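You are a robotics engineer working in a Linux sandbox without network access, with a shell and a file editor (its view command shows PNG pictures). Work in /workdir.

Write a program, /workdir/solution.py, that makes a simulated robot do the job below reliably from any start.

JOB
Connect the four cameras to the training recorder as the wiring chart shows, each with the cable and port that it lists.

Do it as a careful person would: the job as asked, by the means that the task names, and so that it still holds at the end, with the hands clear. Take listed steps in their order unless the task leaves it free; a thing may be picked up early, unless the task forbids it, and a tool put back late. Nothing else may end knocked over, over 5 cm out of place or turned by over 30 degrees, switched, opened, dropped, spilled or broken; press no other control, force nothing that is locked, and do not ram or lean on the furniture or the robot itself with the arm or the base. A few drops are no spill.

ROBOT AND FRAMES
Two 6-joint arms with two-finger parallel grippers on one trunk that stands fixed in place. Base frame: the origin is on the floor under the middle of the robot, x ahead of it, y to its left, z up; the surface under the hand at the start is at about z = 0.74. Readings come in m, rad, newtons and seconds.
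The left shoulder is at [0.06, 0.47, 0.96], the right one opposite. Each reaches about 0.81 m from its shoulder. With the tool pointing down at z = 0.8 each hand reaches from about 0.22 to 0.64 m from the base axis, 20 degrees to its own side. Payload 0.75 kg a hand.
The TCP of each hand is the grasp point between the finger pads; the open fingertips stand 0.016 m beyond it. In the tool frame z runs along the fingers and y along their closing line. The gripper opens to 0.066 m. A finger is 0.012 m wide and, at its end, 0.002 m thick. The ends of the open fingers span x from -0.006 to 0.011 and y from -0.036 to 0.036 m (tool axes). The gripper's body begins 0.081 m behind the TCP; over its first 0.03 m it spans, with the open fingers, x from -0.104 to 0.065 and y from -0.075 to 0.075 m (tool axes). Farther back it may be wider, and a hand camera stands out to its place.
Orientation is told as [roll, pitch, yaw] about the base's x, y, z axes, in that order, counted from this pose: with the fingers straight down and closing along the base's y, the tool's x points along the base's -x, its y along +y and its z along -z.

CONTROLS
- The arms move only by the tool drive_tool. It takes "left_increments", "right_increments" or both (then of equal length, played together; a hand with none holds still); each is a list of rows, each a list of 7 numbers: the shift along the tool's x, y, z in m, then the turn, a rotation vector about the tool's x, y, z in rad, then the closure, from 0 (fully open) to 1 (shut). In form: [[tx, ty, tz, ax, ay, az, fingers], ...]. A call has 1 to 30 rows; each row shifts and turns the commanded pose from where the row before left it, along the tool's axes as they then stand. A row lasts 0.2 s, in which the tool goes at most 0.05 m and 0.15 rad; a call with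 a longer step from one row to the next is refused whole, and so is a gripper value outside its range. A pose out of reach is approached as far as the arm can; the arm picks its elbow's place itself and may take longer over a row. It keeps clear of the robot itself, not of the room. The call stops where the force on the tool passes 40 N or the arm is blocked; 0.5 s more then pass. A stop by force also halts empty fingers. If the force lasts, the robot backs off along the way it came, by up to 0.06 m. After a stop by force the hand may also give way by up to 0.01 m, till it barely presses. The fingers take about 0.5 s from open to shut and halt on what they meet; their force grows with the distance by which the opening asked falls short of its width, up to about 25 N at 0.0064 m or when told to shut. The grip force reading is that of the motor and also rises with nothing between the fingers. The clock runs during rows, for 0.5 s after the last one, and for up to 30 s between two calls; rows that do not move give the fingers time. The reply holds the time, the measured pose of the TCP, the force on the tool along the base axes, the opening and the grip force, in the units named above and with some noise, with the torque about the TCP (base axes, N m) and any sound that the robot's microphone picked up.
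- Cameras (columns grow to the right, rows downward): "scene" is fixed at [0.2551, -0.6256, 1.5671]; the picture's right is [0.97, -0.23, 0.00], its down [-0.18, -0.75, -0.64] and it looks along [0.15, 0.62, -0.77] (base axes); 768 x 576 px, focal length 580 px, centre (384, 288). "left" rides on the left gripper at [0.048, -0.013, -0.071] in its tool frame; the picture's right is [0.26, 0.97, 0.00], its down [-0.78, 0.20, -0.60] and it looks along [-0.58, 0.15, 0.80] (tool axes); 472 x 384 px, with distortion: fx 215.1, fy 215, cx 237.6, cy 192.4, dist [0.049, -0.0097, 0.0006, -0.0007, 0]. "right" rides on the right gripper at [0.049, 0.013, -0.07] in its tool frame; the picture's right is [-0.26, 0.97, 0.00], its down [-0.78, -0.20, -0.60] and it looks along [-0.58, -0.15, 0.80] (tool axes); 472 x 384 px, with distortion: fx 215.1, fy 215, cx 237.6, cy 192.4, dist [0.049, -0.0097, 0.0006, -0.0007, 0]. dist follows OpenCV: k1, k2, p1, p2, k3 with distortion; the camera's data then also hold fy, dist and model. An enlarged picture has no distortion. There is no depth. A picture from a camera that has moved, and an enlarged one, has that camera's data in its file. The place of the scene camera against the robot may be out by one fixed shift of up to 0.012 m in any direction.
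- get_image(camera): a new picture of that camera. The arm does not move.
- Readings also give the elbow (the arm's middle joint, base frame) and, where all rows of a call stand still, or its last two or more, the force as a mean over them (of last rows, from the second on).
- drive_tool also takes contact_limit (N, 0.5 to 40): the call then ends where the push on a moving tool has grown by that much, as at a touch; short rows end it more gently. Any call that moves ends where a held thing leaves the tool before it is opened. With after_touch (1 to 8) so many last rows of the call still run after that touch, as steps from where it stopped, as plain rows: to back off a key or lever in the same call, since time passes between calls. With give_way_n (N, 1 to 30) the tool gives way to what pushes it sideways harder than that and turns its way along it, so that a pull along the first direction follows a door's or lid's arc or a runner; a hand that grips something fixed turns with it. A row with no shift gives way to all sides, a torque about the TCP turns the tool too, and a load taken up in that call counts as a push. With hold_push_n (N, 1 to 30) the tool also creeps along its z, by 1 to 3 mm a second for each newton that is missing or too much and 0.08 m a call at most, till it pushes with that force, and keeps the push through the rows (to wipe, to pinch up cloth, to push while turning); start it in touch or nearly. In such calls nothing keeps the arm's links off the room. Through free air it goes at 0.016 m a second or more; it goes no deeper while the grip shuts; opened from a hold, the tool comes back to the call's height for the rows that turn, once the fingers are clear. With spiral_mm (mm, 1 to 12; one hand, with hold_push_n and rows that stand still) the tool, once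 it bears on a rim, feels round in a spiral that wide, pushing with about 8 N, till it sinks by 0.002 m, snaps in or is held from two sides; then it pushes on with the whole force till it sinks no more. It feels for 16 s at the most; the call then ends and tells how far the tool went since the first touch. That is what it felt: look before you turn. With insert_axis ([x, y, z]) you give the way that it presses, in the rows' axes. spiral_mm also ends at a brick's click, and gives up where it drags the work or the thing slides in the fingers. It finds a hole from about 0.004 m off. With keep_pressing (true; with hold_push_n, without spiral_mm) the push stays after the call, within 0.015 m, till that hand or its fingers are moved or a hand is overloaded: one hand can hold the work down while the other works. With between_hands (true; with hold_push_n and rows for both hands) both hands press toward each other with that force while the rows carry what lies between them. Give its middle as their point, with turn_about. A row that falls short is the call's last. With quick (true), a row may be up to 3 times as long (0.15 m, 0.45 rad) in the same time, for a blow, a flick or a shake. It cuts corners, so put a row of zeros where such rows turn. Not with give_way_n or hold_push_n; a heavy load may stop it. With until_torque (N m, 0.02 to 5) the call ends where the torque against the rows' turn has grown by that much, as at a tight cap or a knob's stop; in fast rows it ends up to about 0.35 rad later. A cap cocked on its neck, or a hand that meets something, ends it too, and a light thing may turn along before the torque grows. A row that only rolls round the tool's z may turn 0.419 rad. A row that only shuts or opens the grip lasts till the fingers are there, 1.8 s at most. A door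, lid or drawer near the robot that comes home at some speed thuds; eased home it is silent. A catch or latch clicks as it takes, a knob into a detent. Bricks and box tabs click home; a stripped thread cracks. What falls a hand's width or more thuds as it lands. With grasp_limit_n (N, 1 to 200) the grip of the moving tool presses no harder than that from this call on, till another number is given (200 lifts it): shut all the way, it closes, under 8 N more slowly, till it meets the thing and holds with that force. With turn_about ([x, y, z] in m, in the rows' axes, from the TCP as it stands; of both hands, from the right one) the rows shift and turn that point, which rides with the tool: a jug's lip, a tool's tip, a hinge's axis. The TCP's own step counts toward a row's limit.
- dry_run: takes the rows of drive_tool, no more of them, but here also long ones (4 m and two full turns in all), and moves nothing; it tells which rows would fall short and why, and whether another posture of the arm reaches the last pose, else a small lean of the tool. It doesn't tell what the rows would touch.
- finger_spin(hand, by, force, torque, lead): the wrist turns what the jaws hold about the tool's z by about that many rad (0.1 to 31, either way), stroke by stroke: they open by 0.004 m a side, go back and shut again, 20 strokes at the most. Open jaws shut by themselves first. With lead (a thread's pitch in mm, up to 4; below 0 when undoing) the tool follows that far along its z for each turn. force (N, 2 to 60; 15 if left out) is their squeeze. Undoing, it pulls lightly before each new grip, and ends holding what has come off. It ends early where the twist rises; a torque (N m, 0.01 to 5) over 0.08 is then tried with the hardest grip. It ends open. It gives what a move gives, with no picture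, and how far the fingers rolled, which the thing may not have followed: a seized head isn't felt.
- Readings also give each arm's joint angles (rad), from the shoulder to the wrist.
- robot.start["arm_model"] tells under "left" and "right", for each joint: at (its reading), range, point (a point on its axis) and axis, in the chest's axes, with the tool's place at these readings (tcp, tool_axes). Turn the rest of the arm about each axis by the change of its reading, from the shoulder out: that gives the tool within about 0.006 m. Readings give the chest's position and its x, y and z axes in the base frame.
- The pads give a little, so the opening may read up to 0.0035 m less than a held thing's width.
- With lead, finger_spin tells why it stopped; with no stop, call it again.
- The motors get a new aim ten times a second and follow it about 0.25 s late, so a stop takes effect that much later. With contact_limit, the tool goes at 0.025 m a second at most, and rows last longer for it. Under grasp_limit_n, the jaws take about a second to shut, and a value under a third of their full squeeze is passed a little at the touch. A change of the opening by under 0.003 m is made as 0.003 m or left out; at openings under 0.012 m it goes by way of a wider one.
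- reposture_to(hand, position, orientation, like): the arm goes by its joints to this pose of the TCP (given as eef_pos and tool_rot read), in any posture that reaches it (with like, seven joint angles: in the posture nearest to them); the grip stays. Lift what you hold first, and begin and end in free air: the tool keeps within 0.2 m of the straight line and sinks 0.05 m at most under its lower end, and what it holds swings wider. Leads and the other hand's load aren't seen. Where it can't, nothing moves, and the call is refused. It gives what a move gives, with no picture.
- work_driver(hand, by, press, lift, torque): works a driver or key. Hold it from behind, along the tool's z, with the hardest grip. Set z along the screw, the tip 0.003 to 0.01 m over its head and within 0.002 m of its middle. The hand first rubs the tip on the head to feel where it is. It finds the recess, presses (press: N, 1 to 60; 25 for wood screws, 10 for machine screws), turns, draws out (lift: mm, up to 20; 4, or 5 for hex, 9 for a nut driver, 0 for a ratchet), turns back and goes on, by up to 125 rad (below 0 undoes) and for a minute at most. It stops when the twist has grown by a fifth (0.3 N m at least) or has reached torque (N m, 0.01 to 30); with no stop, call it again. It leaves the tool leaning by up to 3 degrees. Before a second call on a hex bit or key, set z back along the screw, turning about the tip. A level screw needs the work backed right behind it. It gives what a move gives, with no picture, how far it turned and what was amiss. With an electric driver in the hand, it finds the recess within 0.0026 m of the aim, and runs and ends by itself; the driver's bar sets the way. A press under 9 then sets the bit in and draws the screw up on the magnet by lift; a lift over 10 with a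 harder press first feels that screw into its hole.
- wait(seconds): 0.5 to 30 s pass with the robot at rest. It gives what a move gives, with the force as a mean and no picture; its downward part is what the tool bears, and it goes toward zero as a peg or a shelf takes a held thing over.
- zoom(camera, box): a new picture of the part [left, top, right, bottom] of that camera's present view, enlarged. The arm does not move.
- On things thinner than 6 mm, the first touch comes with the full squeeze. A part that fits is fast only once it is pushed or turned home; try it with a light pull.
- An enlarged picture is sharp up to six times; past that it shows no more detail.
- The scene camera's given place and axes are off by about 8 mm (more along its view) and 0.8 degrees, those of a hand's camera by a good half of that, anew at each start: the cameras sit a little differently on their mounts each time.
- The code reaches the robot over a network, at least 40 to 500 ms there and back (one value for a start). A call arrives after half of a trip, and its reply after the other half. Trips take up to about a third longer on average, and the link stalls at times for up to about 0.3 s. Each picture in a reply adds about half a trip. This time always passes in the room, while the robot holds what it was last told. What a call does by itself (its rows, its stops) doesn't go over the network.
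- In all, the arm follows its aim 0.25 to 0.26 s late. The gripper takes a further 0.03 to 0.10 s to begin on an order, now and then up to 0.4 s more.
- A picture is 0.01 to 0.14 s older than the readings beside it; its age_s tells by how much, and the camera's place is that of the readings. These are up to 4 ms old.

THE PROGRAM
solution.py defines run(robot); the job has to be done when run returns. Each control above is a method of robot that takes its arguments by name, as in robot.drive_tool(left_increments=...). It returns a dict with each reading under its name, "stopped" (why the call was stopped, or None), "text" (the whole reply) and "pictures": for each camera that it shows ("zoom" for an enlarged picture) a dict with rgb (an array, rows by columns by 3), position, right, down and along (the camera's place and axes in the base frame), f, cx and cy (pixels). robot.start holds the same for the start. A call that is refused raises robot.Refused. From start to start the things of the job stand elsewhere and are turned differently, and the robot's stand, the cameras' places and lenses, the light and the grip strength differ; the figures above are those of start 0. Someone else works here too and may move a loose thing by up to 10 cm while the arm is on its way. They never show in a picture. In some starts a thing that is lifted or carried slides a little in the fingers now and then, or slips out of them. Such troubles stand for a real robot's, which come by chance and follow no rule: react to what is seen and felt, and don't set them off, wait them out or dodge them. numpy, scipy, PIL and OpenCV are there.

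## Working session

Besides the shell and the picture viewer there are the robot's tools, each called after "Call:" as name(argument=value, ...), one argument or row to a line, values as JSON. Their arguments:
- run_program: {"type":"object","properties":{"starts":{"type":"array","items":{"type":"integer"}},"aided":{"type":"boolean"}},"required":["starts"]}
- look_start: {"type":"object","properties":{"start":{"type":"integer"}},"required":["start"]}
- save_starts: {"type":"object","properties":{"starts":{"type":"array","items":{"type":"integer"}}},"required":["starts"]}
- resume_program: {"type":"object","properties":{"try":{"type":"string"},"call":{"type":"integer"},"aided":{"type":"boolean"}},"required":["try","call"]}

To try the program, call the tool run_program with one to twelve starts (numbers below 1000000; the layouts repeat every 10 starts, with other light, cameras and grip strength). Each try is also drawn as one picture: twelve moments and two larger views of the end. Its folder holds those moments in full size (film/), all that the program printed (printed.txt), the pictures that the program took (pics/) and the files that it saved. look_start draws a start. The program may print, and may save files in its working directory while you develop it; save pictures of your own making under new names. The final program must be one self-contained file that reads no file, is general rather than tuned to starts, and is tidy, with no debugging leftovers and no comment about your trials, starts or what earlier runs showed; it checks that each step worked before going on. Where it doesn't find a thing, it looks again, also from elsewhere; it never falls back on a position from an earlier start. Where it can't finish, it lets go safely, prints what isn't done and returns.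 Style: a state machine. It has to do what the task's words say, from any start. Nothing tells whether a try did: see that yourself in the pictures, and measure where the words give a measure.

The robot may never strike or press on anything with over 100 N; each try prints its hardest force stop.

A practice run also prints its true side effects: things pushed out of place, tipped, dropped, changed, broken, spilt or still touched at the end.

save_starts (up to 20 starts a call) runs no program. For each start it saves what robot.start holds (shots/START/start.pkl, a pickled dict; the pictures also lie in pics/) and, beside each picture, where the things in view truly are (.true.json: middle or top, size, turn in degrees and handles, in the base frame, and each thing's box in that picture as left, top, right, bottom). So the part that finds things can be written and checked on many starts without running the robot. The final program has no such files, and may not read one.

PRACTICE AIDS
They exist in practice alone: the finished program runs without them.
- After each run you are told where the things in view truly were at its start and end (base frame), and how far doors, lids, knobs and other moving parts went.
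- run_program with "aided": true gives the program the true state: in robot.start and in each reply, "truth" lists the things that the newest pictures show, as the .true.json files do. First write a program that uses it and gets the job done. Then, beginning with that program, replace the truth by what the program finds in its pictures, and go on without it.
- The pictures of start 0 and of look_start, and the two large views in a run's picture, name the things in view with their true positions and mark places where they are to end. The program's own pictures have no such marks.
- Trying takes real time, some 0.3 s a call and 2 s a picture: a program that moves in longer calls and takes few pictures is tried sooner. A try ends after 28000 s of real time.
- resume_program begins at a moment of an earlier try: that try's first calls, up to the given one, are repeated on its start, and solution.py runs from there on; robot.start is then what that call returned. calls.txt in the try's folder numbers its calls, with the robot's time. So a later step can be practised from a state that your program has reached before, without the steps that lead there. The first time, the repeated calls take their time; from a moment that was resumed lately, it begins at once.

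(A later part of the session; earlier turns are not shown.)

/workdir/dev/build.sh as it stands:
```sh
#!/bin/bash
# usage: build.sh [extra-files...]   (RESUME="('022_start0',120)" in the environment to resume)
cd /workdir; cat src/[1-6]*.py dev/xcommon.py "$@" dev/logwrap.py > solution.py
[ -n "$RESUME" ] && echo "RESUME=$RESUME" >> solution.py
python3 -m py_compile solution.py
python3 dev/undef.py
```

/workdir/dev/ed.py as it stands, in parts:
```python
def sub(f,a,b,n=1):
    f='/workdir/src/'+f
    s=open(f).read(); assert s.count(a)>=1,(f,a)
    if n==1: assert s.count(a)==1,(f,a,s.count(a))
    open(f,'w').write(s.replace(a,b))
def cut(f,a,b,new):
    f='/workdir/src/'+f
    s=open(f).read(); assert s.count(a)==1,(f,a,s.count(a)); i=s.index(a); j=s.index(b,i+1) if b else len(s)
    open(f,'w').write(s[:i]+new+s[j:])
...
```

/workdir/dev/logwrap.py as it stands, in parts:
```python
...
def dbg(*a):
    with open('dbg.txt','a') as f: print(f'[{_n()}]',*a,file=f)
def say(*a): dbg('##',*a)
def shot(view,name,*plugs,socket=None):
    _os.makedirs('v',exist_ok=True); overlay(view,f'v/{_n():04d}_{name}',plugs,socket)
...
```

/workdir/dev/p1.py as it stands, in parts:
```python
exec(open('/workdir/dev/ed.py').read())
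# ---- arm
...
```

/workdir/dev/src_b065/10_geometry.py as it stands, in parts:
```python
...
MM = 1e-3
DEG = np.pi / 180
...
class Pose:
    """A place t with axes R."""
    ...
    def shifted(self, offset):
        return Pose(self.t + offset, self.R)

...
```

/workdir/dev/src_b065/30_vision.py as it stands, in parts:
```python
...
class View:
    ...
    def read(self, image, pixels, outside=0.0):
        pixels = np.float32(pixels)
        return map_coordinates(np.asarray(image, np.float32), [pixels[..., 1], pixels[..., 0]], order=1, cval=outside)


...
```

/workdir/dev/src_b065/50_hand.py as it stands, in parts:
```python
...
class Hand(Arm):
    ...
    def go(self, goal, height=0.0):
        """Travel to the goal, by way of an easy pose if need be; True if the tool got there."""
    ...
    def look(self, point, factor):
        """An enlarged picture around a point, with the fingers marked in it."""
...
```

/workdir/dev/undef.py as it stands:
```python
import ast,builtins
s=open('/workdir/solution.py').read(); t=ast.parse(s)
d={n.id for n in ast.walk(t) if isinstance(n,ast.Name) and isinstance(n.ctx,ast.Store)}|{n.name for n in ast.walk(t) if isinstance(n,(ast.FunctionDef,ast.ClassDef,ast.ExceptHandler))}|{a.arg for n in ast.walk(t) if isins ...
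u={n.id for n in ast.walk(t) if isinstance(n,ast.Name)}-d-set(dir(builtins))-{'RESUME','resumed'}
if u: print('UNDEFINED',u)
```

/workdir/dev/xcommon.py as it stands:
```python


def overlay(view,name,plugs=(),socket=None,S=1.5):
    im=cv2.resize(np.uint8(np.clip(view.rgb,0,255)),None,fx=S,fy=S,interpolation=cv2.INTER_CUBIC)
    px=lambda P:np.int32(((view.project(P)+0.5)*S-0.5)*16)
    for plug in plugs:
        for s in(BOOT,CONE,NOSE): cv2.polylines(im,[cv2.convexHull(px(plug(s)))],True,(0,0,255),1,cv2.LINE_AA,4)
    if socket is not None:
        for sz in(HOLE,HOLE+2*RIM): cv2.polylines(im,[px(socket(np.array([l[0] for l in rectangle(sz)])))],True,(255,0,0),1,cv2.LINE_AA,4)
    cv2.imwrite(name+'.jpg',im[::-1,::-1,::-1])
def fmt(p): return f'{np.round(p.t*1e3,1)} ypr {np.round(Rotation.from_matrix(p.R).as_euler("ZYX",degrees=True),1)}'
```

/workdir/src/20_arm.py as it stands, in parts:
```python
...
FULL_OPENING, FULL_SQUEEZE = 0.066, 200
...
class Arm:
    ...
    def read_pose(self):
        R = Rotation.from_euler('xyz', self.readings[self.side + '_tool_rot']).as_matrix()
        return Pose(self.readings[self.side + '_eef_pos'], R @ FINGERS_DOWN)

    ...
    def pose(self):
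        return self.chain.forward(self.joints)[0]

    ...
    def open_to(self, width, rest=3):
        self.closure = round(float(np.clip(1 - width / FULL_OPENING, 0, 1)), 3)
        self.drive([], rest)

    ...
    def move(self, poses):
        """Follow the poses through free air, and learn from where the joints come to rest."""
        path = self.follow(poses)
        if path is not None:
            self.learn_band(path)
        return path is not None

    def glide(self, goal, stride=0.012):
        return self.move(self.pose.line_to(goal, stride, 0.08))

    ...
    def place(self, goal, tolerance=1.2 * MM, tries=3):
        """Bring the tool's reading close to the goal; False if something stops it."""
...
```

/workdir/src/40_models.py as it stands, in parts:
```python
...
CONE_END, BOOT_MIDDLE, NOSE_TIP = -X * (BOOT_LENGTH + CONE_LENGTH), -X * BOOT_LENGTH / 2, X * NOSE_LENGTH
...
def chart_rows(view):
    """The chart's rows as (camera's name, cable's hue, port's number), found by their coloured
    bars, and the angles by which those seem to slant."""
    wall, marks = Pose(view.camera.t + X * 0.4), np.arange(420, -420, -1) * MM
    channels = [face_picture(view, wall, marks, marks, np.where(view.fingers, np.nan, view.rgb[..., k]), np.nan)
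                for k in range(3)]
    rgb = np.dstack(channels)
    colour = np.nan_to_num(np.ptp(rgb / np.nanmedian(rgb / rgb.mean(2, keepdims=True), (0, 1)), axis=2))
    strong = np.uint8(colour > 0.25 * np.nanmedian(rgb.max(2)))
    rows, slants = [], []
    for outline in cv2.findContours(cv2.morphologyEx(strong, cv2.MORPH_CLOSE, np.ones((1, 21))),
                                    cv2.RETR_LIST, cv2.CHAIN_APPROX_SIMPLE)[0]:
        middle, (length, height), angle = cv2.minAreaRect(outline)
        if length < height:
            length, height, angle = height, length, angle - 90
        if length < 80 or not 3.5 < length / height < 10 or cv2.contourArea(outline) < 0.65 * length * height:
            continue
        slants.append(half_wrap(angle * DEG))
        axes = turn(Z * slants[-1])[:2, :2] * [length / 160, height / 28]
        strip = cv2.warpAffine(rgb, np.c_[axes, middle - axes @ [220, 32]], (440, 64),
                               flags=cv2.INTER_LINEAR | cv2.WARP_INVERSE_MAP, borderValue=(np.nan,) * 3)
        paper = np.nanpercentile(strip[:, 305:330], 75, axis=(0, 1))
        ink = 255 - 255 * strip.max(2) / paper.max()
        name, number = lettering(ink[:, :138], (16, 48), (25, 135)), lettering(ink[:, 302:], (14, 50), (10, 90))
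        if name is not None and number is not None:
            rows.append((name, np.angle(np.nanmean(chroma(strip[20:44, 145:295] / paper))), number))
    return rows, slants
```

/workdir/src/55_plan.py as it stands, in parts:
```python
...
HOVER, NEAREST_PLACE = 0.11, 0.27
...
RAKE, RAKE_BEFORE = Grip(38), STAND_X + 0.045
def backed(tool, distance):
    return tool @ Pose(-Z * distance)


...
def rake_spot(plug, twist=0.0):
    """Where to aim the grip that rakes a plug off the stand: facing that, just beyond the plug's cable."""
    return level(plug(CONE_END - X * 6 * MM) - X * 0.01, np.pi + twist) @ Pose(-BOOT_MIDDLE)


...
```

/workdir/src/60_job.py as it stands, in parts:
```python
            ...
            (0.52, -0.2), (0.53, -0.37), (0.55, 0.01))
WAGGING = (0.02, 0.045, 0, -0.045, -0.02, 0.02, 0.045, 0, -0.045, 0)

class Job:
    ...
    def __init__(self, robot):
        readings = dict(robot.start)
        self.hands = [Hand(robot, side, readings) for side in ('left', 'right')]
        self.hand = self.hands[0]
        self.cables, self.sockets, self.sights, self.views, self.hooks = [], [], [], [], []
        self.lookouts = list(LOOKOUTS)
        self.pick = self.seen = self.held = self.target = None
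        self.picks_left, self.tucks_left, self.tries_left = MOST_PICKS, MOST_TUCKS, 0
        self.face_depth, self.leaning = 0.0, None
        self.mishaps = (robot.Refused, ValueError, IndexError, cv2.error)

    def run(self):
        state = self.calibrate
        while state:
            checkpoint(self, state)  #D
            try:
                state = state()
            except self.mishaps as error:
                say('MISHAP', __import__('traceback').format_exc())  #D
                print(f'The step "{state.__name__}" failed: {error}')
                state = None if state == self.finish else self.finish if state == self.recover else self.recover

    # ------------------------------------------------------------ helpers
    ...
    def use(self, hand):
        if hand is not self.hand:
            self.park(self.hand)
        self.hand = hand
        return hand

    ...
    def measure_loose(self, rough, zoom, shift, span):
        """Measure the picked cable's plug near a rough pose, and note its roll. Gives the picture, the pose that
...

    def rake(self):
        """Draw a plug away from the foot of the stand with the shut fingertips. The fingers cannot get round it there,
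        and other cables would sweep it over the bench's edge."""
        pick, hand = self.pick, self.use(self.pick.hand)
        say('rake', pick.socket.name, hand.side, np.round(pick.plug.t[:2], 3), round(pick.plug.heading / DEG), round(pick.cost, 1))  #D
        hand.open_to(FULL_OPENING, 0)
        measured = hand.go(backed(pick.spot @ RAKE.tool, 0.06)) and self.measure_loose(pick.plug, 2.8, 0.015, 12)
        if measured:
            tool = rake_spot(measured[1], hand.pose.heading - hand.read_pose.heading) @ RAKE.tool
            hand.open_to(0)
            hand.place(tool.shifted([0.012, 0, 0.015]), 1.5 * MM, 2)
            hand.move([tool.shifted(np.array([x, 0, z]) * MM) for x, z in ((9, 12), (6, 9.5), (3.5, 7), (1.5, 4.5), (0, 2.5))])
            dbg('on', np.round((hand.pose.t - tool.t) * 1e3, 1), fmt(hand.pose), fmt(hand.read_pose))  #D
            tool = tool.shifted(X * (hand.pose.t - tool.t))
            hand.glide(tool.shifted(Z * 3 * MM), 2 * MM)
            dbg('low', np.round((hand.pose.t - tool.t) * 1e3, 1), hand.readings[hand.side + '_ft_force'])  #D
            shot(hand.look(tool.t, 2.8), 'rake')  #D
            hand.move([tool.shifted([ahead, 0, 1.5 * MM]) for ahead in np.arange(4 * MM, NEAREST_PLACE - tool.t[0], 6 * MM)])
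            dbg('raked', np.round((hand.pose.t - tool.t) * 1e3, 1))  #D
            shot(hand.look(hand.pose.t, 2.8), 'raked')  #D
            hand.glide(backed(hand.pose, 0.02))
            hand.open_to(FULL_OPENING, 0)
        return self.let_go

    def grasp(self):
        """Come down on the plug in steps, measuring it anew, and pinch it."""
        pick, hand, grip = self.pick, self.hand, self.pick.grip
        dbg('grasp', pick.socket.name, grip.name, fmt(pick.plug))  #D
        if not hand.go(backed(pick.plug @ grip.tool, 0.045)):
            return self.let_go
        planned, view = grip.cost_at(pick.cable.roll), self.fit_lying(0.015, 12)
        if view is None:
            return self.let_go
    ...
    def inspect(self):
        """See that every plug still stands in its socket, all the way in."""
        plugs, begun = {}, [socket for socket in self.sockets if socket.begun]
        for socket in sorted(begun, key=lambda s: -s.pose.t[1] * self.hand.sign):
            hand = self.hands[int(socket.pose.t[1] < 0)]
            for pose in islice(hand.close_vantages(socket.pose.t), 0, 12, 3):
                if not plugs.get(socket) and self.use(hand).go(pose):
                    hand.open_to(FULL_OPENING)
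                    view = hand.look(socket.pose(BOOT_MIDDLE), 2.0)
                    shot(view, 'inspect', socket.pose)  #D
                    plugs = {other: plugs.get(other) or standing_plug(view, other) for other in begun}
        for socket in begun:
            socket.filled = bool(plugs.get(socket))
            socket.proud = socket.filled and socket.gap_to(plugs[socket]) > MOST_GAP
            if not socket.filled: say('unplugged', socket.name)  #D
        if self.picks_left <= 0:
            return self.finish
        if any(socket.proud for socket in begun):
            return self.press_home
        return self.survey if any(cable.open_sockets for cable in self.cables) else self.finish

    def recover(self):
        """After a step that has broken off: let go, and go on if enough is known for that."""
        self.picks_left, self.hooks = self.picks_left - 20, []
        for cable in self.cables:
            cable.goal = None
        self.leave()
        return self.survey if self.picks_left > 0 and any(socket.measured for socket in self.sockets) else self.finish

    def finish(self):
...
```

View /tmp/m.png

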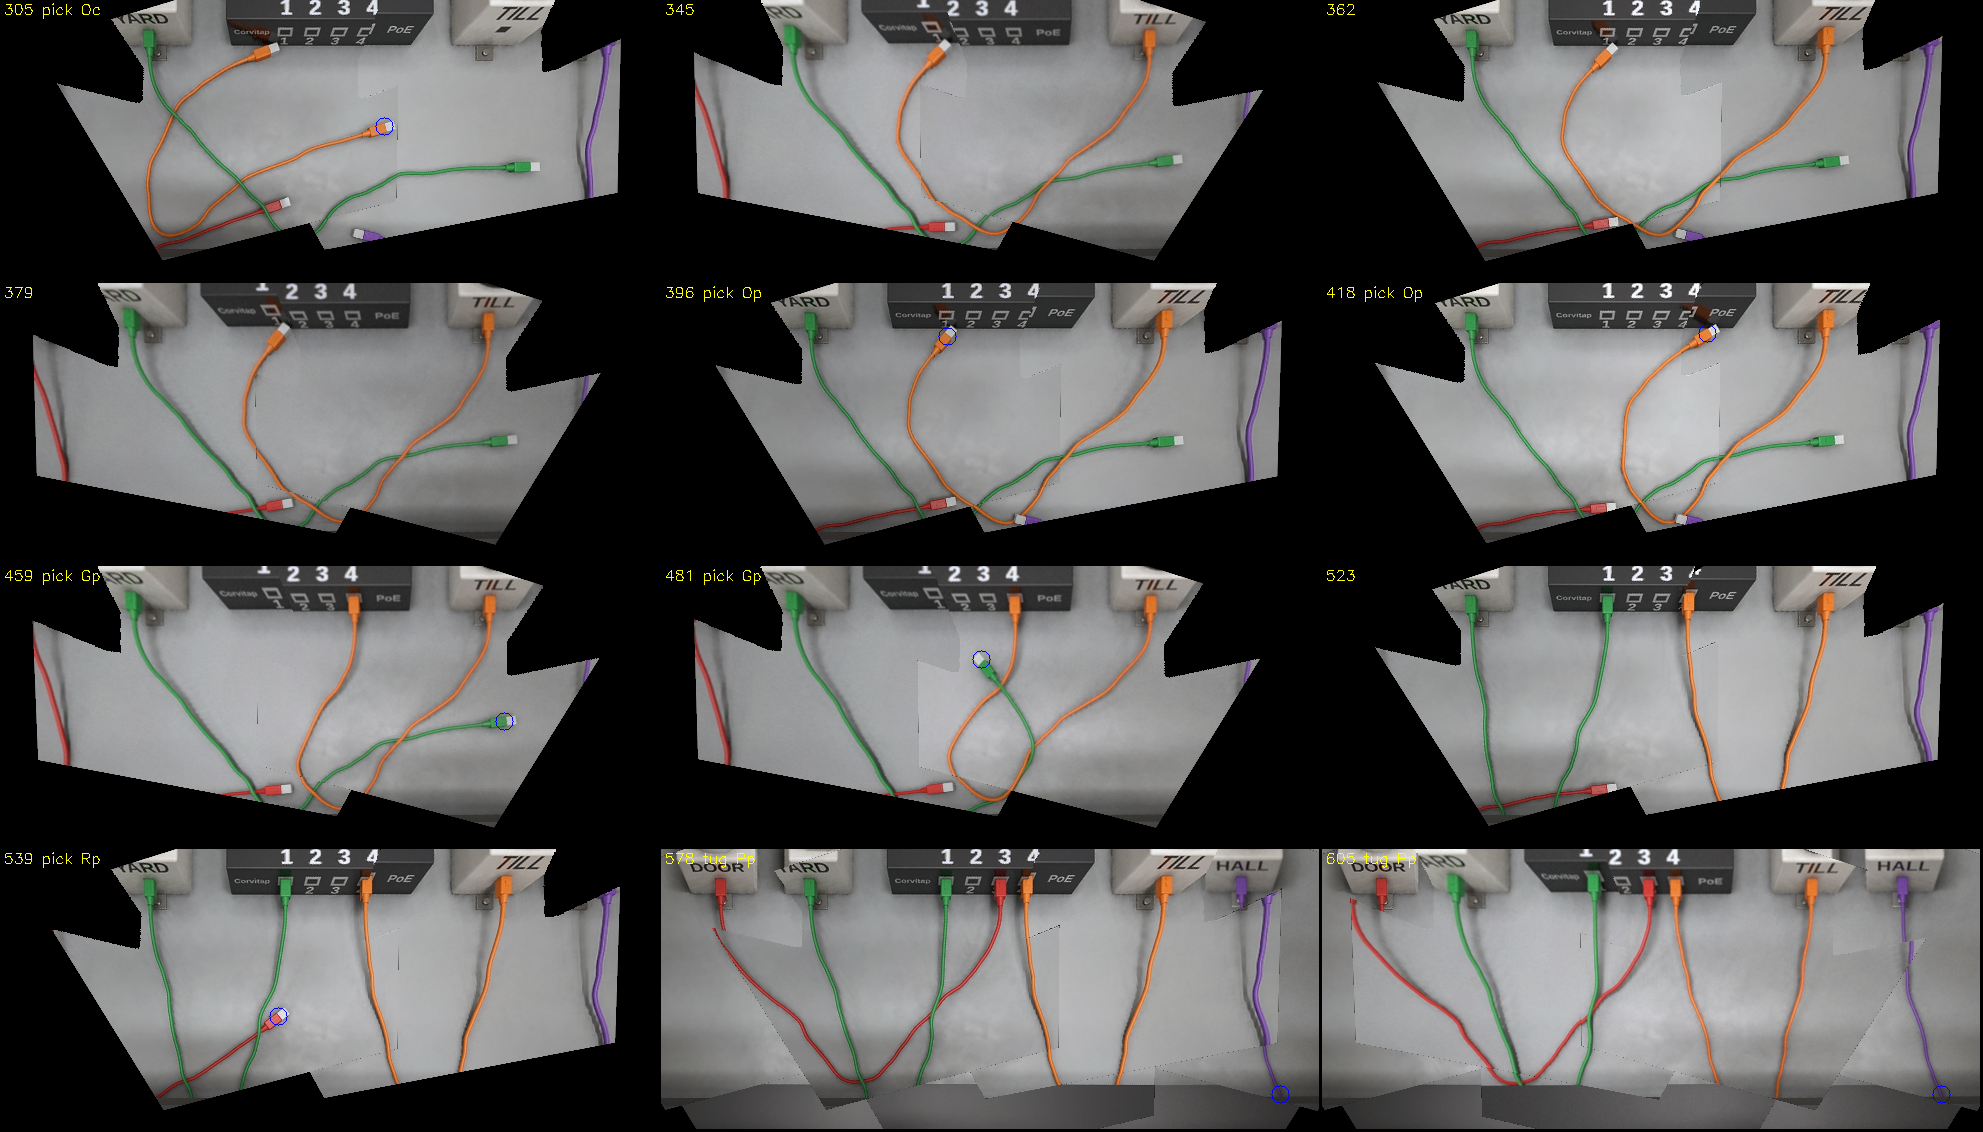

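```bash
cd /workdir; cp -r src dev/src_b066; python3 - <<'E'
exec(open('/workdir/dev/ed.py').read())
sub(M,"not 3.5 < length / height < 10 or","not 3.5 * height < length < 10 * height or")
sub(J,"        self.mishaps = (robot.Refused, ValueError, IndexError, cv2.error)\n","")
sub(J,"self.pick = self.seen = self.held = self.target = None","self.pick = self.seen = self.held = self.target = self.broken_step = None")
sub(J,"except self.mishaps as error:","except Exception as error:")
sub(J,"""                state = None if state == self.finish else self.finish if state == self.recover else self.recover
""","""                self.broken_step, state = state, {self.recover: self.finish, self.finish: None}.get(state, self.recover)
""")
sub(J,'''"""After a step that has broken off: let go, and go on if enough is known for that."""''','''"""After a step that has broken off: let go, and look again."""''')
sub(J,"""        return self.survey if self.picks_left > 0 and any(socket.measured for socket in self.sockets) else self.finish
""","""        if self.picks_left <= 0:
            return self.finish
        first_steps = (self.calibrate, self.read_chart, self.find_devices, self.measure_sockets)
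        return self.broken_step if self.broken_step in first_steps else self.survey
""")
cut(J,"    def rake(self):","    def grasp(self):",'''    def rake(self):
        """Draw a plug away from the foot of the stand with the shut fingertips: the fingers cannot get round it there,
        and other cables would sweep it over the bench's edge. While it stays, try elsewhere on its cable, and lower."""
        pick, hand = self.pick, self.use(self.pick.hand)
        say('rake', pick.socket.name, hand.side, np.round(pick.plug.t[:2], 3), round(pick.plug.heading / DEG), round(pick.cost, 1))  #D
        hand.open_to(FULL_OPENING, 0)
        measured = hand.go(backed(pick.spot @ RAKE.tool, 0.06)) and self.measure_loose(pick.plug, 2.8, 0.015, 12)
        if not measured or measured[1](BOOT_MIDDLE)[0] > RAKE_BEFORE + 0.01:
            return self.let_go
        back, height = np.array(RAKINGS[-self.tries_left]) * MM
        pick.plug, self.tries_left = measured[1], self.tries_left - 1
        tool = rake_spot(pick.plug @ Pose(-X * back), hand.pose.heading - hand.read_pose.heading) @ RAKE.tool
        hand.open_to(0)
        hand.place(tool.shifted([0.012, 0, 0.015]), 1.5 * MM, 2)
        hand.move([tool.shifted(np.array([x, 0, z]) * MM) for x, z in ((9, 12), (6, 9.5), (3.5, 7), (1.5, 4.5), (0, 2.5))])
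        dbg('on', np.round((hand.pose.t - tool.t) * 1e3, 1), fmt(hand.pose), fmt(hand.read_pose))  #D
        tool = tool.shifted(X * (hand.pose.t - tool.t))
        hand.glide(tool.shifted(Z * 2 * height), 2 * MM)
        dbg('low', np.round((hand.pose.t - tool.t) * 1e3, 1), hand.readings[hand.side + '_ft_force'])  #D
        shot(hand.look(tool.t, 2.8), 'rake')  #D
        hand.move([tool.shifted([ahead, 0, height]) for ahead in np.arange(4 * MM, NEAREST_PLACE - tool.t[0], 6 * MM)])
        dbg('raked', np.round((hand.pose.t - tool.t) * 1e3, 1))  #D
        shot(hand.look(hand.pose.t, 2.8), 'raked')  #D
        hand.glide(backed(hand.pose, 0.02))
        hand.open_to(FULL_OPENING, 0)
        return self.rake if self.tries_left > 0 else self.let_go

''')
sub(J,"WAGGING = (","RAKINGS = ((0, 1.5), (16, 0.8), (0, 0))\nWAGGING = (")
E
grep -n "def rake" -A3 src/60_job.py | head; grep -n "def grasp" src/60_job.py; sed -n 1,242p src/20_arm.py
```

```text
438:    def rake(self):
439-        """Draw a plug away from the foot of the stand with the shut fingertips: the fingers cannot get round it there,
440-        and other cables would sweep it over the bench's edge. While it stays, try elsewhere on its cable, and lower."""
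441-        pick, hand = self.pick, self.use(self.pick.hand)
465:    def grasp(self):
# ---------------------------------------------------------------- arms

FULL_OPENING, FULL_SQUEEZE = 0.066, 200
JOINTS = [0, 1, 3, 4, 5, 6]
UPPER_ARM, UPPER_ARM_LEAN, FOREARM, WRIST_TO_TCP = 0.3059, 0.196, 0.3, 0.1997
LONGEST_REACH = 0.597
JOINT_STIFFNESS = np.array([172, 200, 270, 50, 100, 42])


class Chain:
    """Kinematics of one arm."""

    def __init__(self, model, chest):
        self.zero = np.array(model['at'])[JOINTS]
        self.limits = np.array(model['range'])[JOINTS]
        self.points = chest(np.array(model['point'])[JOINTS])
        self.axes = unit(np.array(model['axis'])[JOINTS] @ chest.R.T)
        self.tool = chest @ Pose(model['tcp'], orthonormal(np.array(model['tool_axes']).T))
        self.shoulder = self.points[1]

    def forward(self, q):
        """The tool's pose and its Jacobian."""
        R, t, axes, points = np.eye(3), np.zeros(3), [], []
        for axis, point, angle in zip(self.axes, self.points, q - self.zero):
            axes.append(R @ axis)
            points.append(R @ point + t)
            joint = turn(axis * angle)
            t, R = t + R @ (point - joint @ point), R @ joint
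        tool = Pose(t, R) @ self.tool
        return tool, np.vstack([np.cross(axes, tool.t - np.array(points)).T, np.transpose(axes)])

    def solve(self, pose, q):
        """The joint angles near q that give the pose, or None."""
        for _ in range(30):
            tool, J = self.forward(q)
            error = np.r_[pose.t - tool.t, turn_vector(pose.R @ tool.R.T)]
            if np.abs(error).max() < 1e-5:
                return q
            step = np.linalg.solve(J.T @ J + 1e-6 * np.eye(6), J.T @ error)
            q = q + step * min(1.0, 0.4 / np.abs(step).max())
        return None

    def elbow_up(self, pose, spare):
        """The joint angles for the pose, or None if it is out of easy reach or needs the wrist nearly straight."""
        x, y, z = pose(-Z * WRIST_TO_TCP) - self.shoulder
        length, azimuth, slope = np.linalg.norm([x, y, z]), np.arctan2(y, x), np.arctan2(np.hypot(x, y), z)
        if length > LONGEST_REACH - spare or np.hypot(x, y) < 0.12:
            return None
        upper = slope - np.arccos((UPPER_ARM ** 2 + length ** 2 - FOREARM ** 2) / (2 * UPPER_ARM * length))
        fore = slope + np.arccos((FOREARM ** 2 + length ** 2 - UPPER_ARM ** 2) / (2 * FOREARM * length))
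        R, way = (turn(Z * azimuth) @ turn(Y * fore)).T @ pose.R, np.sign(self.axes[0, 2])
        q = np.array([way * azimuth, upper - UPPER_ARM_LEAN, fore - upper + UPPER_ARM_LEAN,
                      way * np.arctan2(R[1, 2], R[0, 2]), np.arccos(np.clip(R[2, 2], -1, 1)),
                      way * np.arctan2(R[2, 1], -R[2, 0])])
        return q if q[4] > 0.08 and abs(q[3]) < 1.6 + 0.8 * q[4] else None

    def track(self, q, poses):
        """The joint angles from q on through the poses, or None."""
        path = [q]
        for pose in poses:
            path.append(self.solve(pose, path[-1]))
            if path[-1] is None:
                return None

    def swing(self, start, goal):
        """The tool's poses while all joints turn evenly from start to goal."""
        poses = [self.forward(q)[0] for q in np.linspace(start, goal, 7)]
        length, angle = 6 * np.max([a.distance(b) for a, b in zip(poses, poses[1:])], 0)
        count = int(max(length / 0.04, angle / 0.13, np.abs(goal - start).max() / 0.15)) + 1
        return [self.forward(q)[0] for q in np.linspace(start, goal, count + 1)[1:]]


class Arm:
    """One arm with its gripper. Its joints are soft and stick within a band around their aim,
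    so a fine move leads each joint by the edge of that band, and by more where it has to push.
    The joints really stand at their readings plus bias; the aim is told in terms of the readings."""

    def __init__(self, robot, side, readings):
        self.robot, self.side, self.readings = robot, side, readings
        self.sign = 1 if side == 'left' else -1
        chest = Pose(readings['chest position'], np.array(readings['chest axes']).T)
        self.chain = Chain(readings['arm_model'][side], chest)
        self.aim, self.bias = self.read_pose, np.zeros(6)
        self.closure = float(np.clip(1 - self.width / FULL_OPENING, 0, 1))
        self.upper_edge = np.array([3, 5, 7, 3, 0, 2]) * 1e-3
        self.shoulder_play = 0.074
        self.strain, self.heard = np.zeros(6), ''

    @property
    def read_pose(self):
        R = Rotation.from_euler('xyz', self.readings[self.side + '_tool_rot']).as_matrix()
        return Pose(self.readings[self.side + '_eef_pos'], R @ FINGERS_DOWN)

    def angles_for(self, read_pose):
        """The joints' readings that go with a pose near the present one."""
        rough = np.array(self.readings[self.side + '_joint angles'])[JOINTS]
        fine = self.chain.solve(read_pose, rough)
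        return rough if fine is None else fine

    @property
    def joints(self):
        return self.angles_for(self.read_pose) + self.bias

    @property
    def pose(self):
        return self.chain.forward(self.joints)[0]

    @property
    def width(self):
        return self.readings[self.side + '_width']

    @property
    def lead(self):
        """How far each joint's aim is ahead of the joint."""
        return self.angles_for(self.aim) - self.angles_for(self.read_pose)

    def posture(self, pose, spare=0.0):
        """The joint angles for the pose, or None if it leaves too little to spare of the reach or a joint's range."""
        q = self.chain.elbow_up(pose, spare)
        room = -1 if q is None else ((q - self.bias - self.chain.limits.T) * [[1], [-1]]).min()
        return q if room > 0.06 + 10 * spare else None

    def lever(self, q):
        return max(0.25, abs(self.chain.forward(q)[1][2, 1]))

    def band(self, q):
        """The width of each joint's band; the shoulder's grows with the arm's weight on it."""
        return np.array([0.005, self.shoulder_play * self.lever(q), 0.011, 0.004, 0.005, 0.004])

    def aim_for(self, q):
        return self.chain.forward(q - self.bias + self.strain)[0]

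    def drive(self, aims, rest=0, **options):
        """Pass through the aims, then rest for some rows; True if nothing stopped the arm."""
        aims = [pose for a, b in zip([self.aim] + aims, aims) for pose in a.line_to(b, 0.045, 0.14)]
        aims += (aims[-1:] or [self.aim]) * rest
        for first in range(0, len(aims), 30):
            rows, last = [], self.aim
            for aim in aims[first:first + 30]:
                step = np.round(last.step_to(aim), 4)
                rows.append([*map(float, step), self.closure])
                last = last.nudged(step)
            reply = self.robot.drive_tool(**{self.side + '_increments': rows}, **options)
            self.aim = last
            self.readings.update(reply)
            self.heard += reply.get('heard') or ''
            fell_short = any(words in reply['text'] for words in ('out of reach', 'now the measured'))
            if reply['stopped'] or fell_short or self.aim.distance(self.read_pose)[0] > 0.06:
                self.aim, self.strain = self.read_pose, np.zeros(6)
                return False
        return True

    def open_to(self, width, rest=3):
        self.closure = round(float(np.clip(1 - width / FULL_OPENING, 0, 1)), 3)
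        self.drive([], rest)

    def pinch(self, force=FULL_SQUEEZE):
        self.closure = 1.0
        self.drive([], 5, grasp_limit_n=force)

    def relax(self):
        """Stop pushing: aim each joint at the middle of its band."""
        q, self.strain = self.joints, np.zeros(6)
        self.drive([self.aim_for(q + self.upper_edge - self.band(q) / 2)], 1)

    def follow(self, poses, force=np.zeros(3), at=np.zeros(3), rest=1):
        """Pass through the poses, pushing with a force at a point of the tool.
        Gives the joints' planned path, or None if the arm was stopped."""
        path, aims = self.chain.track(self.joints, poses), []
        if path is None:
            return None
        lead = np.clip(self.lead - self.strain, self.upper_edge - self.band(path[0]), self.upper_edge)
        tool, J = self.chain.forward(path[0])
        self.strain = J.T @ np.r_[force, np.cross(tool.R @ at, force)] / JOINT_STIFFNESS
        for step, q in zip(np.diff(path, axis=0), path[1:]):
            before, lead = lead, np.where(np.abs(step) > 2e-4, self.upper_edge - (step < 0) * self.band(q), lead)
            if not aims and np.abs(lead - before).max() > 0.02:
                aims.append(self.aim_for(path[0] + lead))
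            aims.append(self.aim_for(q + lead))
        return path if self.drive(aims, rest) else None

    def move(self, poses):
        """Follow the poses through free air, and learn from where the joints come to rest."""
        path = self.follow(poses)
        if path is not None:
            self.learn_band(path)
        return path is not None

    def glide(self, goal, stride=0.012):
        return self.move(self.pose.line_to(goal, stride, 0.08))

    def learn_band(self, path):
        """A joint that has surely moved one way at last rests at that edge of its band."""
        q, lead, steps = self.joints, self.lead, np.diff(path, axis=0)
        way, band = np.sign(steps[-1]), self.band(q)
        onward = np.cumprod(steps[::-1] * way > -2e-4, axis=0)
        run = (steps[::-1] * way * onward).sum(0)
        sure = (run > 0.004 + band / 3) | (onward[-1] > 0) & (run > 1e-3) & ((q - path[0]) * way > 2e-3)
        edge = np.where(sure, lead + (way < 0) * band, np.clip(self.upper_edge, lead, lead + band))
        if sure[1] and way[1] < 0:
            self.shoulder_play = np.clip(self.shoulder_play - 0.6 * (edge - self.upper_edge)[1] / self.lever(q), 0.03, 0.13)
            edge[1] = self.upper_edge[1]
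        self.upper_edge = np.clip(self.upper_edge + 0.75 * (edge - self.upper_edge), -0.05, 0.05)

    def place(self, goal, tolerance=1.2 * MM, tries=3):
        """Bring the tool's reading close to the goal; False if something stops it."""
        for _ in range(tries):
            if not self.glide(goal):
                return False
            length, angle = self.pose.distance(goal)
            if length < tolerance and angle < tolerance * 20:
                break
        return True


# ---------------------------------------------------------------- keeping clear

def lattice(xs, ys, zs):
    return np.stack(np.meshgrid(xs, ys, zs), -1).reshape(-1, 3)


GRIPPER_BODY = np.vstack([
    lattice([-30, 30], np.linspace(-75, 75, 7), [-75, -110]),
    lattice([-95], [-28, 0, 28], [-105]), lattice([-105], [-28, 0, 28], [-130]), lattice([-62], [-20, 20], [-90]),
    lattice([65], [-25, 0, 25], [-68, -92]), lattice([-42, 42], [-42, 0, 42], [-150, -200, -240])]) * MM
GRIPPER = np.vstack([GRIPPER_BODY] + [
    lattice([-2 - 0.331 * up, 8 + 0.209 * up], [-14 - 0.43 * up, 14 + 0.43 * up], [16 - up]) * MM for up in range(0, 57, 7)])
OPEN_TIPS = lattice([-2, 8], [-36, 36], [16]) * MM
LADEN_GRIPPER = np.vstack([GRIPPER, [-0.02, 0, 0.024]])
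STAND_X = 0.168
STAND_FOOT = np.array([0.165, 0, 0.76])
STAND = (Pose(), [-1, -1, 0], [STAND_X, 1, 0.89])


def clearance(boxes, points):
    """How far the points stay out of the boxes, each given by a pose and two corners."""
    gaps = []
    for pose, low, high in boxes:
        local = (points - pose.t) @ pose.R
        gaps.append(np.maximum(low - local, local - high).max(1).min())
    return min(gaps)
```

```bash
cd /workdir; cat src/10_geometry.py src/50_hand.py
```

```text
"""Wire the cameras to the recorder as the wall chart shows."""
from itertools import combinations, islice, permutations, product, takewhile

import cv2
import numpy as np
from scipy.linalg import block_diag
from scipy.ndimage import gaussian_filter1d, map_coordinates
from scipy.sparse.csgraph import dijkstra, minimum_spanning_tree
from scipy.spatial import cKDTree
from scipy.spatial.transform import Rotation

MM = 1e-3
DEG = np.pi / 180
X, Y, Z = np.eye(3)
TABLE_Z = 0.74
FINGERS_DOWN = np.diag([-1.0, 1.0, -1.0])


# ---------------------------------------------------------------- geometry

def turn(vector):
    return cv2.Rodrigues(np.asarray(vector, float))[0]


def turn_vector(matrix):
    return Rotation.from_matrix(matrix).as_rotvec()


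def unit(vectors):
    return vectors / (np.linalg.norm(vectors, axis=-1, keepdims=True) + 1e-12)


def wrap(angle):
    return (angle + np.pi) % (2 * np.pi) - np.pi


def half_wrap(angle):
    """The same for things that look alike after half a turn."""
    return wrap(2 * angle) / 2


def orthonormal(matrix):
    u, _, vt = np.linalg.svd(matrix)
    return u @ vt


class Pose:
    """A place t with axes R."""

    def __init__(self, t=(0, 0, 0), R=np.eye(3)):
        self.t, self.R = np.array(t, float), np.array(R, float)

    def __matmul__(self, other):
        return Pose(self.R @ other.t + self.t, self.R @ other.R)

    def __call__(self, points):
        return np.asarray(points) @ self.R.T + self.t

    @property
    def inverse(self):
        return Pose(-self.R.T @ self.t, self.R.T)

    @property
    def heading(self):
        return np.arctan2(self.R[1, 0], self.R[0, 0])

    def shifted(self, offset):
        return Pose(self.t + offset, self.R)

    def nudged(self, step):
        """Shift by step[:3] and turn by step[3:], both in the pose's own axes."""
        return self @ Pose(step[:3], turn(step[3:]))

    def step_to(self, other):
        return np.r_[self.R.T @ (other.t - self.t), turn_vector(self.R.T @ other.R)]

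    def distance(self, other):
        step = self.step_to(other)
        return np.linalg.norm(step[:3]), np.linalg.norm(step[3:])

    def line_to(self, other, stride, swing):
        """Poses along the straight way to other, which is the last of them."""
        length, angle = self.distance(other)
        count = max(1, int(np.ceil(max(length / stride, angle / swing))))
        step = self.step_to(other)
        return [self.nudged(step * (i + 1) / count) for i in range(count)]


def level(point, heading):
    return Pose(point, turn(Z * heading))


def tool_pose(point, heading=0.0, tilt=0.0):
    """The tool facing along heading, its fingers tilted forward from straight down."""
    return Pose(point, turn(Z * heading) @ turn(-Y * tilt) @ FINGERS_DOWN)


# ---------------------------------------------------------------- hands and what they see

def zoom_box(picture, local, factor):
    """The box that enlarges a camera's view around a point given in its own axes."""
    size = np.array(picture['rgb'].shape[1::-1])
    middle = local[:2] / max(local[2], 0.01) * picture['f'] + [picture['cx'], picture['cy']]
    corner = np.clip(middle - size / factor / 2, 0, size - size / factor)
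    return [float(value) for value in (*corner, *(corner + size / factor))]


class Hand(Arm):
    """An arm with the camera that rides on its gripper."""

    def __init__(self, robot, side, readings):
        super().__init__(robot, side, readings)
        self.lens = robot.start['pictures'][side]
        self.mount = self.pose.inverse @ View(self.lens).camera
        self.offset, self.finger_share, self.tilt, self.white = Pose(), 0.6, np.zeros(3), np.ones(3)
        self.obstacles = [STAND]

    @property
    def eye(self):
        """Where the camera really is on the tool."""
        return Pose(R=turn(self.tilt)) @ self.mount @ self.offset

    def can(self, pose, gap=4 * MM, spare=0.0):
        """Whether the tool reaches the pose and stays clear of everything there.
        The robot itself keeps it off the stand, going by the readings and by wide open fingers."""
        q = self.posture(pose, spare)
        if q is None or clearance(self.obstacles, pose(GRIPPER)) <= gap:
            return False
        read = self.chain.forward(q - self.bias)[0]
        return clearance([STAND], read(GRIPPER)) > gap + 6 * MM and clearance([STAND], read(OPEN_TIPS)) > 0.012 + spare / 2

    def route(self, q, goal, height):
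        """Poses that rise to that height or more, swing over and come down on the goal; None if there are none."""
        start = self.chain.forward(q)[0]
        lowest = max(height, min(start.t[2], goal.t[2]))
        floor = min(lowest, max(height, TABLE_Z + 0.1)) - 0.012
        for z in lowest + np.arange(0, 0.3, 0.025):
            up, over = (pose.shifted(Z * max(0, z - pose.t[2])) for pose in (start, goal))
            rise = start.line_to(up, 0.02, 0.1) if up.t[2] > start.t[2] else []
            fall = over.line_to(goal, 0.02, 0.1) if over.t[2] > goal.t[2] else []
            first, last = self.chain.track(q, rise), self.posture(over, -5 * MM)
            if first is None or last is None or rise and not self.can(up, -1, -5 * MM):
                continue
            way = self.chain.swing(first[-1], last)
            gap = min(0.02, *(clearance(self.obstacles, pose(LADEN_GRIPPER)) - 2 * MM for pose in (up, over)))
            if all(pose.t[2] > floor and clearance(self.obstacles, pose(LADEN_GRIPPER)) > gap for pose in way):
                return rise + way + fall
        return None

    def go(self, goal, height=0.0):
        """Travel to the goal, by way of an easy pose if need be; True if the tool got there."""
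        if not self.can(goal, 0, -5 * MM):
            dbg('no route: bad goal', fmt(goal))  #D
            return False
        way = self.route(self.joints, goal, height)
        for y, z in ((0.2, 0.86), (0.3, 0.92), (0.15, 1.0)):
            if way is None:
                via = tool_pose([0.35, y * self.sign, z])
                legs = self.route(self.joints, via, height), self.route(self.posture(via), goal, height)
                way = legs[0] + legs[1] if all(legs) else None
        if way is None: dbg('no route', fmt(self.pose), fmt(goal))  #D
        return way is not None and self.move(way) and self.pose.distance(goal)[0] < 0.02

    def look(self, point, factor):
        """An enlarged picture around a point, with the fingers marked in it."""
        box = zoom_box(self.lens, (self.pose @ self.eye).inverse(point), factor)
        view = View(self.robot.zoom(camera=self.side, box=box)['pictures']['zoom'], self.white)
        view.angles = self.angles_for(view.camera @ self.mount.inverse)
        view.tool = self.chain.forward(view.angles + self.bias)[0]
        view.camera = view.tool @ self.eye
        near, far = (view.mask(view.tool(finger_corners(side, self.width - 0.8 * MM, 55 * MM)))
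                     for side in (-self.sign, self.sign))
        view.near_finger, view.fingers = grow(near, 2), grow(near | far, 2)
        return view

    def vantage(self, point, distance, slope, heading=0.0, lean=0.0):
        """The tool's pose from which the camera sees a point just clear of the fingertips, along
        a line that rises by slope from straight down and leans toward the arm's own side."""
        tool = tool_pose(np.zeros(3), heading, slope - 13 * DEG)
        tool = tool.shifted(-tool_pose(point, heading, slope).R[:, 2] * distance - tool(self.mount.t))
        return Pose(point, turn(-X * self.sign * lean)) @ tool

    def close_vantages(self, point, wish=0):
        """Poses from which to look closely at a socket there, first those that face the wished way (degrees)."""
        ways = lattice([0.15, 0.18, 0.21], [48, 40, 32, 56], [0, 15, -15, 30, -30])
        for distance, slope, heading in sorted(ways, key=lambda way: np.abs(way - [0.15, 48, wish]) @ [30, 0.08, 0.08]):
            pose = self.vantage(point, distance, slope * DEG, heading * DEG)
            if self.can(pose, 0.012) and self.posture(pose)[4] > 0.25:
                yield pose

    def calibrate(self):
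        """Over the bare bench: find where the camera sits against the fingertips, and its tint.
        True if the fingers' outline fits well."""
        view = self.look(self.pose(Z * TIP_Z), 1.6)
        guesses = lattice([-7, 0, 7], [-7, 0, 7], [-14, -7, 0, 7, 14]) * MM @ view.camera.R.T
        best = max((fit_edges(view, finger_model(self.width), view.tool.shifted(guess), [8 * MM] * 3 + [0.4 * DEG] * 3,
                              (20, 14, 9, 5, 3, 2), view.tool) for guess in guesses), key=lambda fit: fit.share)
        dbg('fingers', best.count, round(best.share, 2))  #D
        if best.share > self.finger_share:
            self.offset, self.finger_share = self.mount.inverse @ best.pose.inverse @ view.camera, best.share
        bench = view.rgb[~view.fingers & (view.grey > 80) & (view.rgb.max(2) < 245) & (view.saturation < 0.3)]
        if len(bench) > 1000:
            self.white = self.white * np.median(bench / bench.mean(1, keepdims=True), 0)
        return best.share > 0.93


# ---------------------------------------------------------------- the things of the job

COLOUR_NAMES = {'red': 0, 'orange': 25, 'yellow': 55, 'green': 135, 'blue': 215, 'purple': 265, 'pink': 320}


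class Socket:
    """A socket that the chart names."""

    def __init__(self, name, mark, framed, cable):
        self.name, self.mark, self.framed, self.cable = name, mark, framed, cable
        self.pose, self.measured = None, False
        self.begun = self.filled = self.proud = False
        self.setbacks = {'left': 0, 'right': 0}

    def gap_to(self, plug):
        """How far a plug's boot stands off the socket."""
        return -self.pose.inverse(plug.t)[0]

    @property
    def boxes(self):
        """The device around the socket, and the plug in it."""
        pose = level(np.r_[self.pose.t[:2], SOCKET_Z], self.pose.heading)
        plug = [(pose, [-0.045, -0.007, -0.007], [0, 0.007, 0.006])] * self.filled
        if self.framed:
            return plug + [(pose, [0, -0.076, -1], [0.2, 0.076, 0.025])]
        return plug + [(pose, [0, -0.049, -1], [0.12, 0.049, 0.039]), (pose, [0.002, -0.04, 0], [0.12, 0.04, 0.09]),
                       (pose, [-0.008, -0.036, 0.06], [0.14, 0.036, 0.118])]


class Cable:
    """A row of the chart: a cable, known by its hue, and its two sockets."""

    def __init__(self, row, hues):
        camera, self.hue, port = row
        gaps = wrap(np.array(hues) - self.hue) / 2
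        self.hues = (gaps[gaps < -1e-6].max(initial=-35 * DEG), gaps[gaps > 1e-6].min(initial=35 * DEG))
        self.name = min(COLOUR_NAMES, key=lambda name: abs(wrap(COLOUR_NAMES[name] * DEG - self.hue)))
        self.sockets = [Socket(f"the {self.name} cable's camera", camera, False, self),
                        Socket(f"the {self.name} cable's recorder port", port, True, self)]
        self.roll, self.tried, self.laid, self.mirages = 0.0, [], [], []
        self.turn, self.astray, self.goal = 0, False, None

    @property
    def open_sockets(self):
        return [socket for socket in self.sockets if socket.measured and not socket.filled]

    @property
    def twisted(self):
        """Whether its loose plug would roll over when let go."""
        return abs(self.roll) > 22 * DEG

    @property
    def seats(self):
        return [socket.pose for socket in self.sockets if socket.filled]

    def pixels(self, view):
        offset = np.angle(view.chroma * np.exp(-1j * self.hue))
        return view.coloured & (offset > self.hues[0]) & (offset < self.hues[1])


def identify_sockets(view, sockets, faces, reach):
    """Those of the sockets that show near the given faces, each known by its mark: {socket: pose}."""
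    found = {}
    for framed in {socket.framed for socket in sockets}:
        places = [place for face in faces for place in match_sockets(view, face, framed, view.fingers, reach, 0.6 * MM)]
        tried = []
        for score, pose in sorted(places, key=lambda place: -place[0]):
            pixel, scale = view.project(pose.t), view.scale(pose.t)
            if any(np.linalg.norm(pixel - other) < 8 * MM * scale for other in tried):
                continue
            tried.append(pixel)
            fit = fit_edges(view, socket_model(framed, view.fingers), pose, [0.04] * 3 + [0.06] * 3, (5, 4, 3, 3, 2, 2))
            if fit.share < 0.6:
                continue
            kin = [socket for socket in sockets if socket.framed == framed]
            mark = socket_mark(view, fit.pose, framed)
            if mark is not None:
                kin.sort(key=lambda socket: -(socket.mark @ mark))
                if kin[0].mark @ mark > max(0.6, kin[1].mark @ mark + 0.15):
                    found.setdefault(kin[0], fit.pose)
            elif score > 0.85 and not framed:
                for socket in kin:
                    if socket.pose and np.linalg.norm(socket.pose.t - fit.pose.t) < 0.045:
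                        found.setdefault(socket, fit.pose)
    return found


class Sight:
    """A socket's pose as a hand's camera saw it, and how far off (m, rad) that is likely to be."""

    def __init__(self, hand, view, socket, pose, shift, angle):
        self.hand, self.angles, self.socket, self.seen = hand, view.angles, socket, view.camera.inverse @ pose
        self.doubt = np.repeat([shift, angle], 3)

    @property
    def pose(self):
        return self.hand.chain.forward(self.angles + self.hand.bias)[0] @ self.hand.eye @ self.seen


def reconcile(hands, sights):
    """Find the joints' bias, the cameras' tilt and the sockets' poses that explain the sights best,
    given that all sockets are level, at one height, and face much the same way."""
    sockets = list(dict.fromkeys(sight.socket for sight in sights))
    count, first = len(sockets), 9 * len(hands)
    values = np.concatenate([np.r_[hand.bias, hand.tilt] for hand in hands]
                            + [np.r_[socket.pose.t[:2], socket.pose.heading] for socket in sockets])
    prior = block_diag(np.diag(np.tile([1 / 2.5] * 6 + [1 / 0.5] * 3, len(hands))),
                       np.kron(np.eye(count) - 1 / count, [0, 0, 1 / 0.7])) / DEG
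    for tolerance in (1000, 20, 6, 3, 2, 2):
        slopes, misses = [prior], [prior @ values]
        for sight in sights:
            h, s = 9 * hands.index(sight.hand), first + 3 * sockets.index(sight.socket)
            tool, J = sight.hand.chain.forward(sight.angles + sight.hand.bias)
            seen, slope = tool @ sight.hand.eye @ sight.seen, np.zeros((6, len(values)))
            slope[:, h:h + 6], slope[3:, h + 6:h + 9], slope[[0, 1, 5], [s, s + 1, s + 2]] = J, tool.R, -1
            slope[:3, h:h + 9] += np.cross(slope[3:, h:h + 9].T, seen.t - tool.t).T
            miss = np.r_[seen.t - [*values[s:s + 2], SOCKET_Z], turn_vector(seen.R @ turn(-Z * values[s + 2]))]
            weight = 1 / np.hypot(sight.doubt, miss / tolerance)
            slopes.append(slope * weight[:, None])
            misses.append(miss * weight)
        values = values - np.linalg.lstsq(np.vstack(slopes), np.concatenate(misses), rcond=None)[0]
        for hand, errors in zip(hands, values[:first].reshape(-1, 9)):
            hand.bias, hand.tilt = errors[:6], errors[6:]
    for socket, (x, y, heading) in zip(sockets, values[first:].reshape(-1, 3)):
        socket.pose = level([x, y, SOCKET_Z], heading)
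    dbg('reconciled', len(sights), 'rms', round(float(np.sqrt(np.mean(np.square(misses[1:])))), 2), 'last', np.round(miss / np.repeat([MM, DEG], 3), 1), np.round(np.r_[sight.hand.bias, sight.hand.tilt] / DEG, 1))  #D
```

```bash
cd /workdir; for s in 302 307 319; do echo == $s; awk '/-- inspect/{f=1} f' runs/066_start$s/dbg.txt | grep shows | awk '$(NF-4)>0.6' | cut -c1-120 | sed 's/\[[0-9]*\] shows the //' | sort -u -t' ' -k1,3 ; done; dev/build.sh dev/cap.py; python3 dev/undef.py; wc -l solution.py; cat dev/cap.py
```

```text
== 302
green cable's camera 0.99 4160 73 0.99 [ 0.3 -0.1 -0.4]
green cable's recorder port 0.98 3722 64 0.97 [ 0.4 -0.1 -0.1]
orange cable's camera 1.0 4025 70 1.0 [-0.7  0.1 -0.3]
orange cable's recorder port 1.0 4041 56 1.0 [ 0.3 -0.1  0. ]
purple cable's camera 0.96 4454 74 1.0 [ 0.   0.2 -0.2]
purple cable's recorder port 1.0 3835 68 1.0 [ 0.6 -0.  -0. ]
red cable's camera 1.0 2865 41 1.0 [ 0.1  0.3 -0.1]
red cable's recorder port 1.0 4948 66 0.97 [0.3 0.1 0. ]
== 307
green cable's camera 0.99 5045 70 1.0 [ 0.8  0.1 -0.3]
green cable's recorder port 0.99 4407 44 0.94 [-0.6  0.   0.1]
orange cable's camera 1.0 4488 78 1.0 [ 0.1  0.5 -0.2]
orange cable's recorder port 1.0 4328 70 1.0 [ 0.7  0.1 -0.2]
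purple cable's camera 0.98 2917 59 1.0 [0.5 0.1 0. ]
purple cable's recorder port 0.99 4347 57 1.0 [ 0.   0.1 -0.1]
red cable's camera 1.0 3436 41 1.0 [ 0.4 -0.1 -0.4]
red cable's recorder port 1.0 5649 80 1.0 [ 0.3  0.  -0. ]
== 319
green cable's camera 0.99 3964 65 1.0 [ 1.  -0.7 -0.1]
green cable's recorder port 0.99 4134 66 0.96 [ 0.2 -0.4  0.1]
orange cable's camera 1.0 4830 79 1.0 [0.4 0.4 0.1]
orange cable's recorder port 1.0 4861 81 0.99 [-0.3 -0.2  0. ]
purple cable's camera 0.98 4675 74 0.99 [-0.1  0.7  0.6]
purple cable's recorder port 0.99 4355 73 1.0 [ 0.4 -0.4  0.1]
red cable's camera 1.0 2897 48 1.0 [ 0.5  0.1 -0.2]
red cable's recorder port 1.0 6408 84 0.99 [-0.9 -0.1  0.1]
2349 solution.py
TIME_CAP=3000
import os,re
_m=re.search(r'start(\d+)',os.getcwd()); VARIANT=(int(_m[1])//1000 if _m else 0)
```

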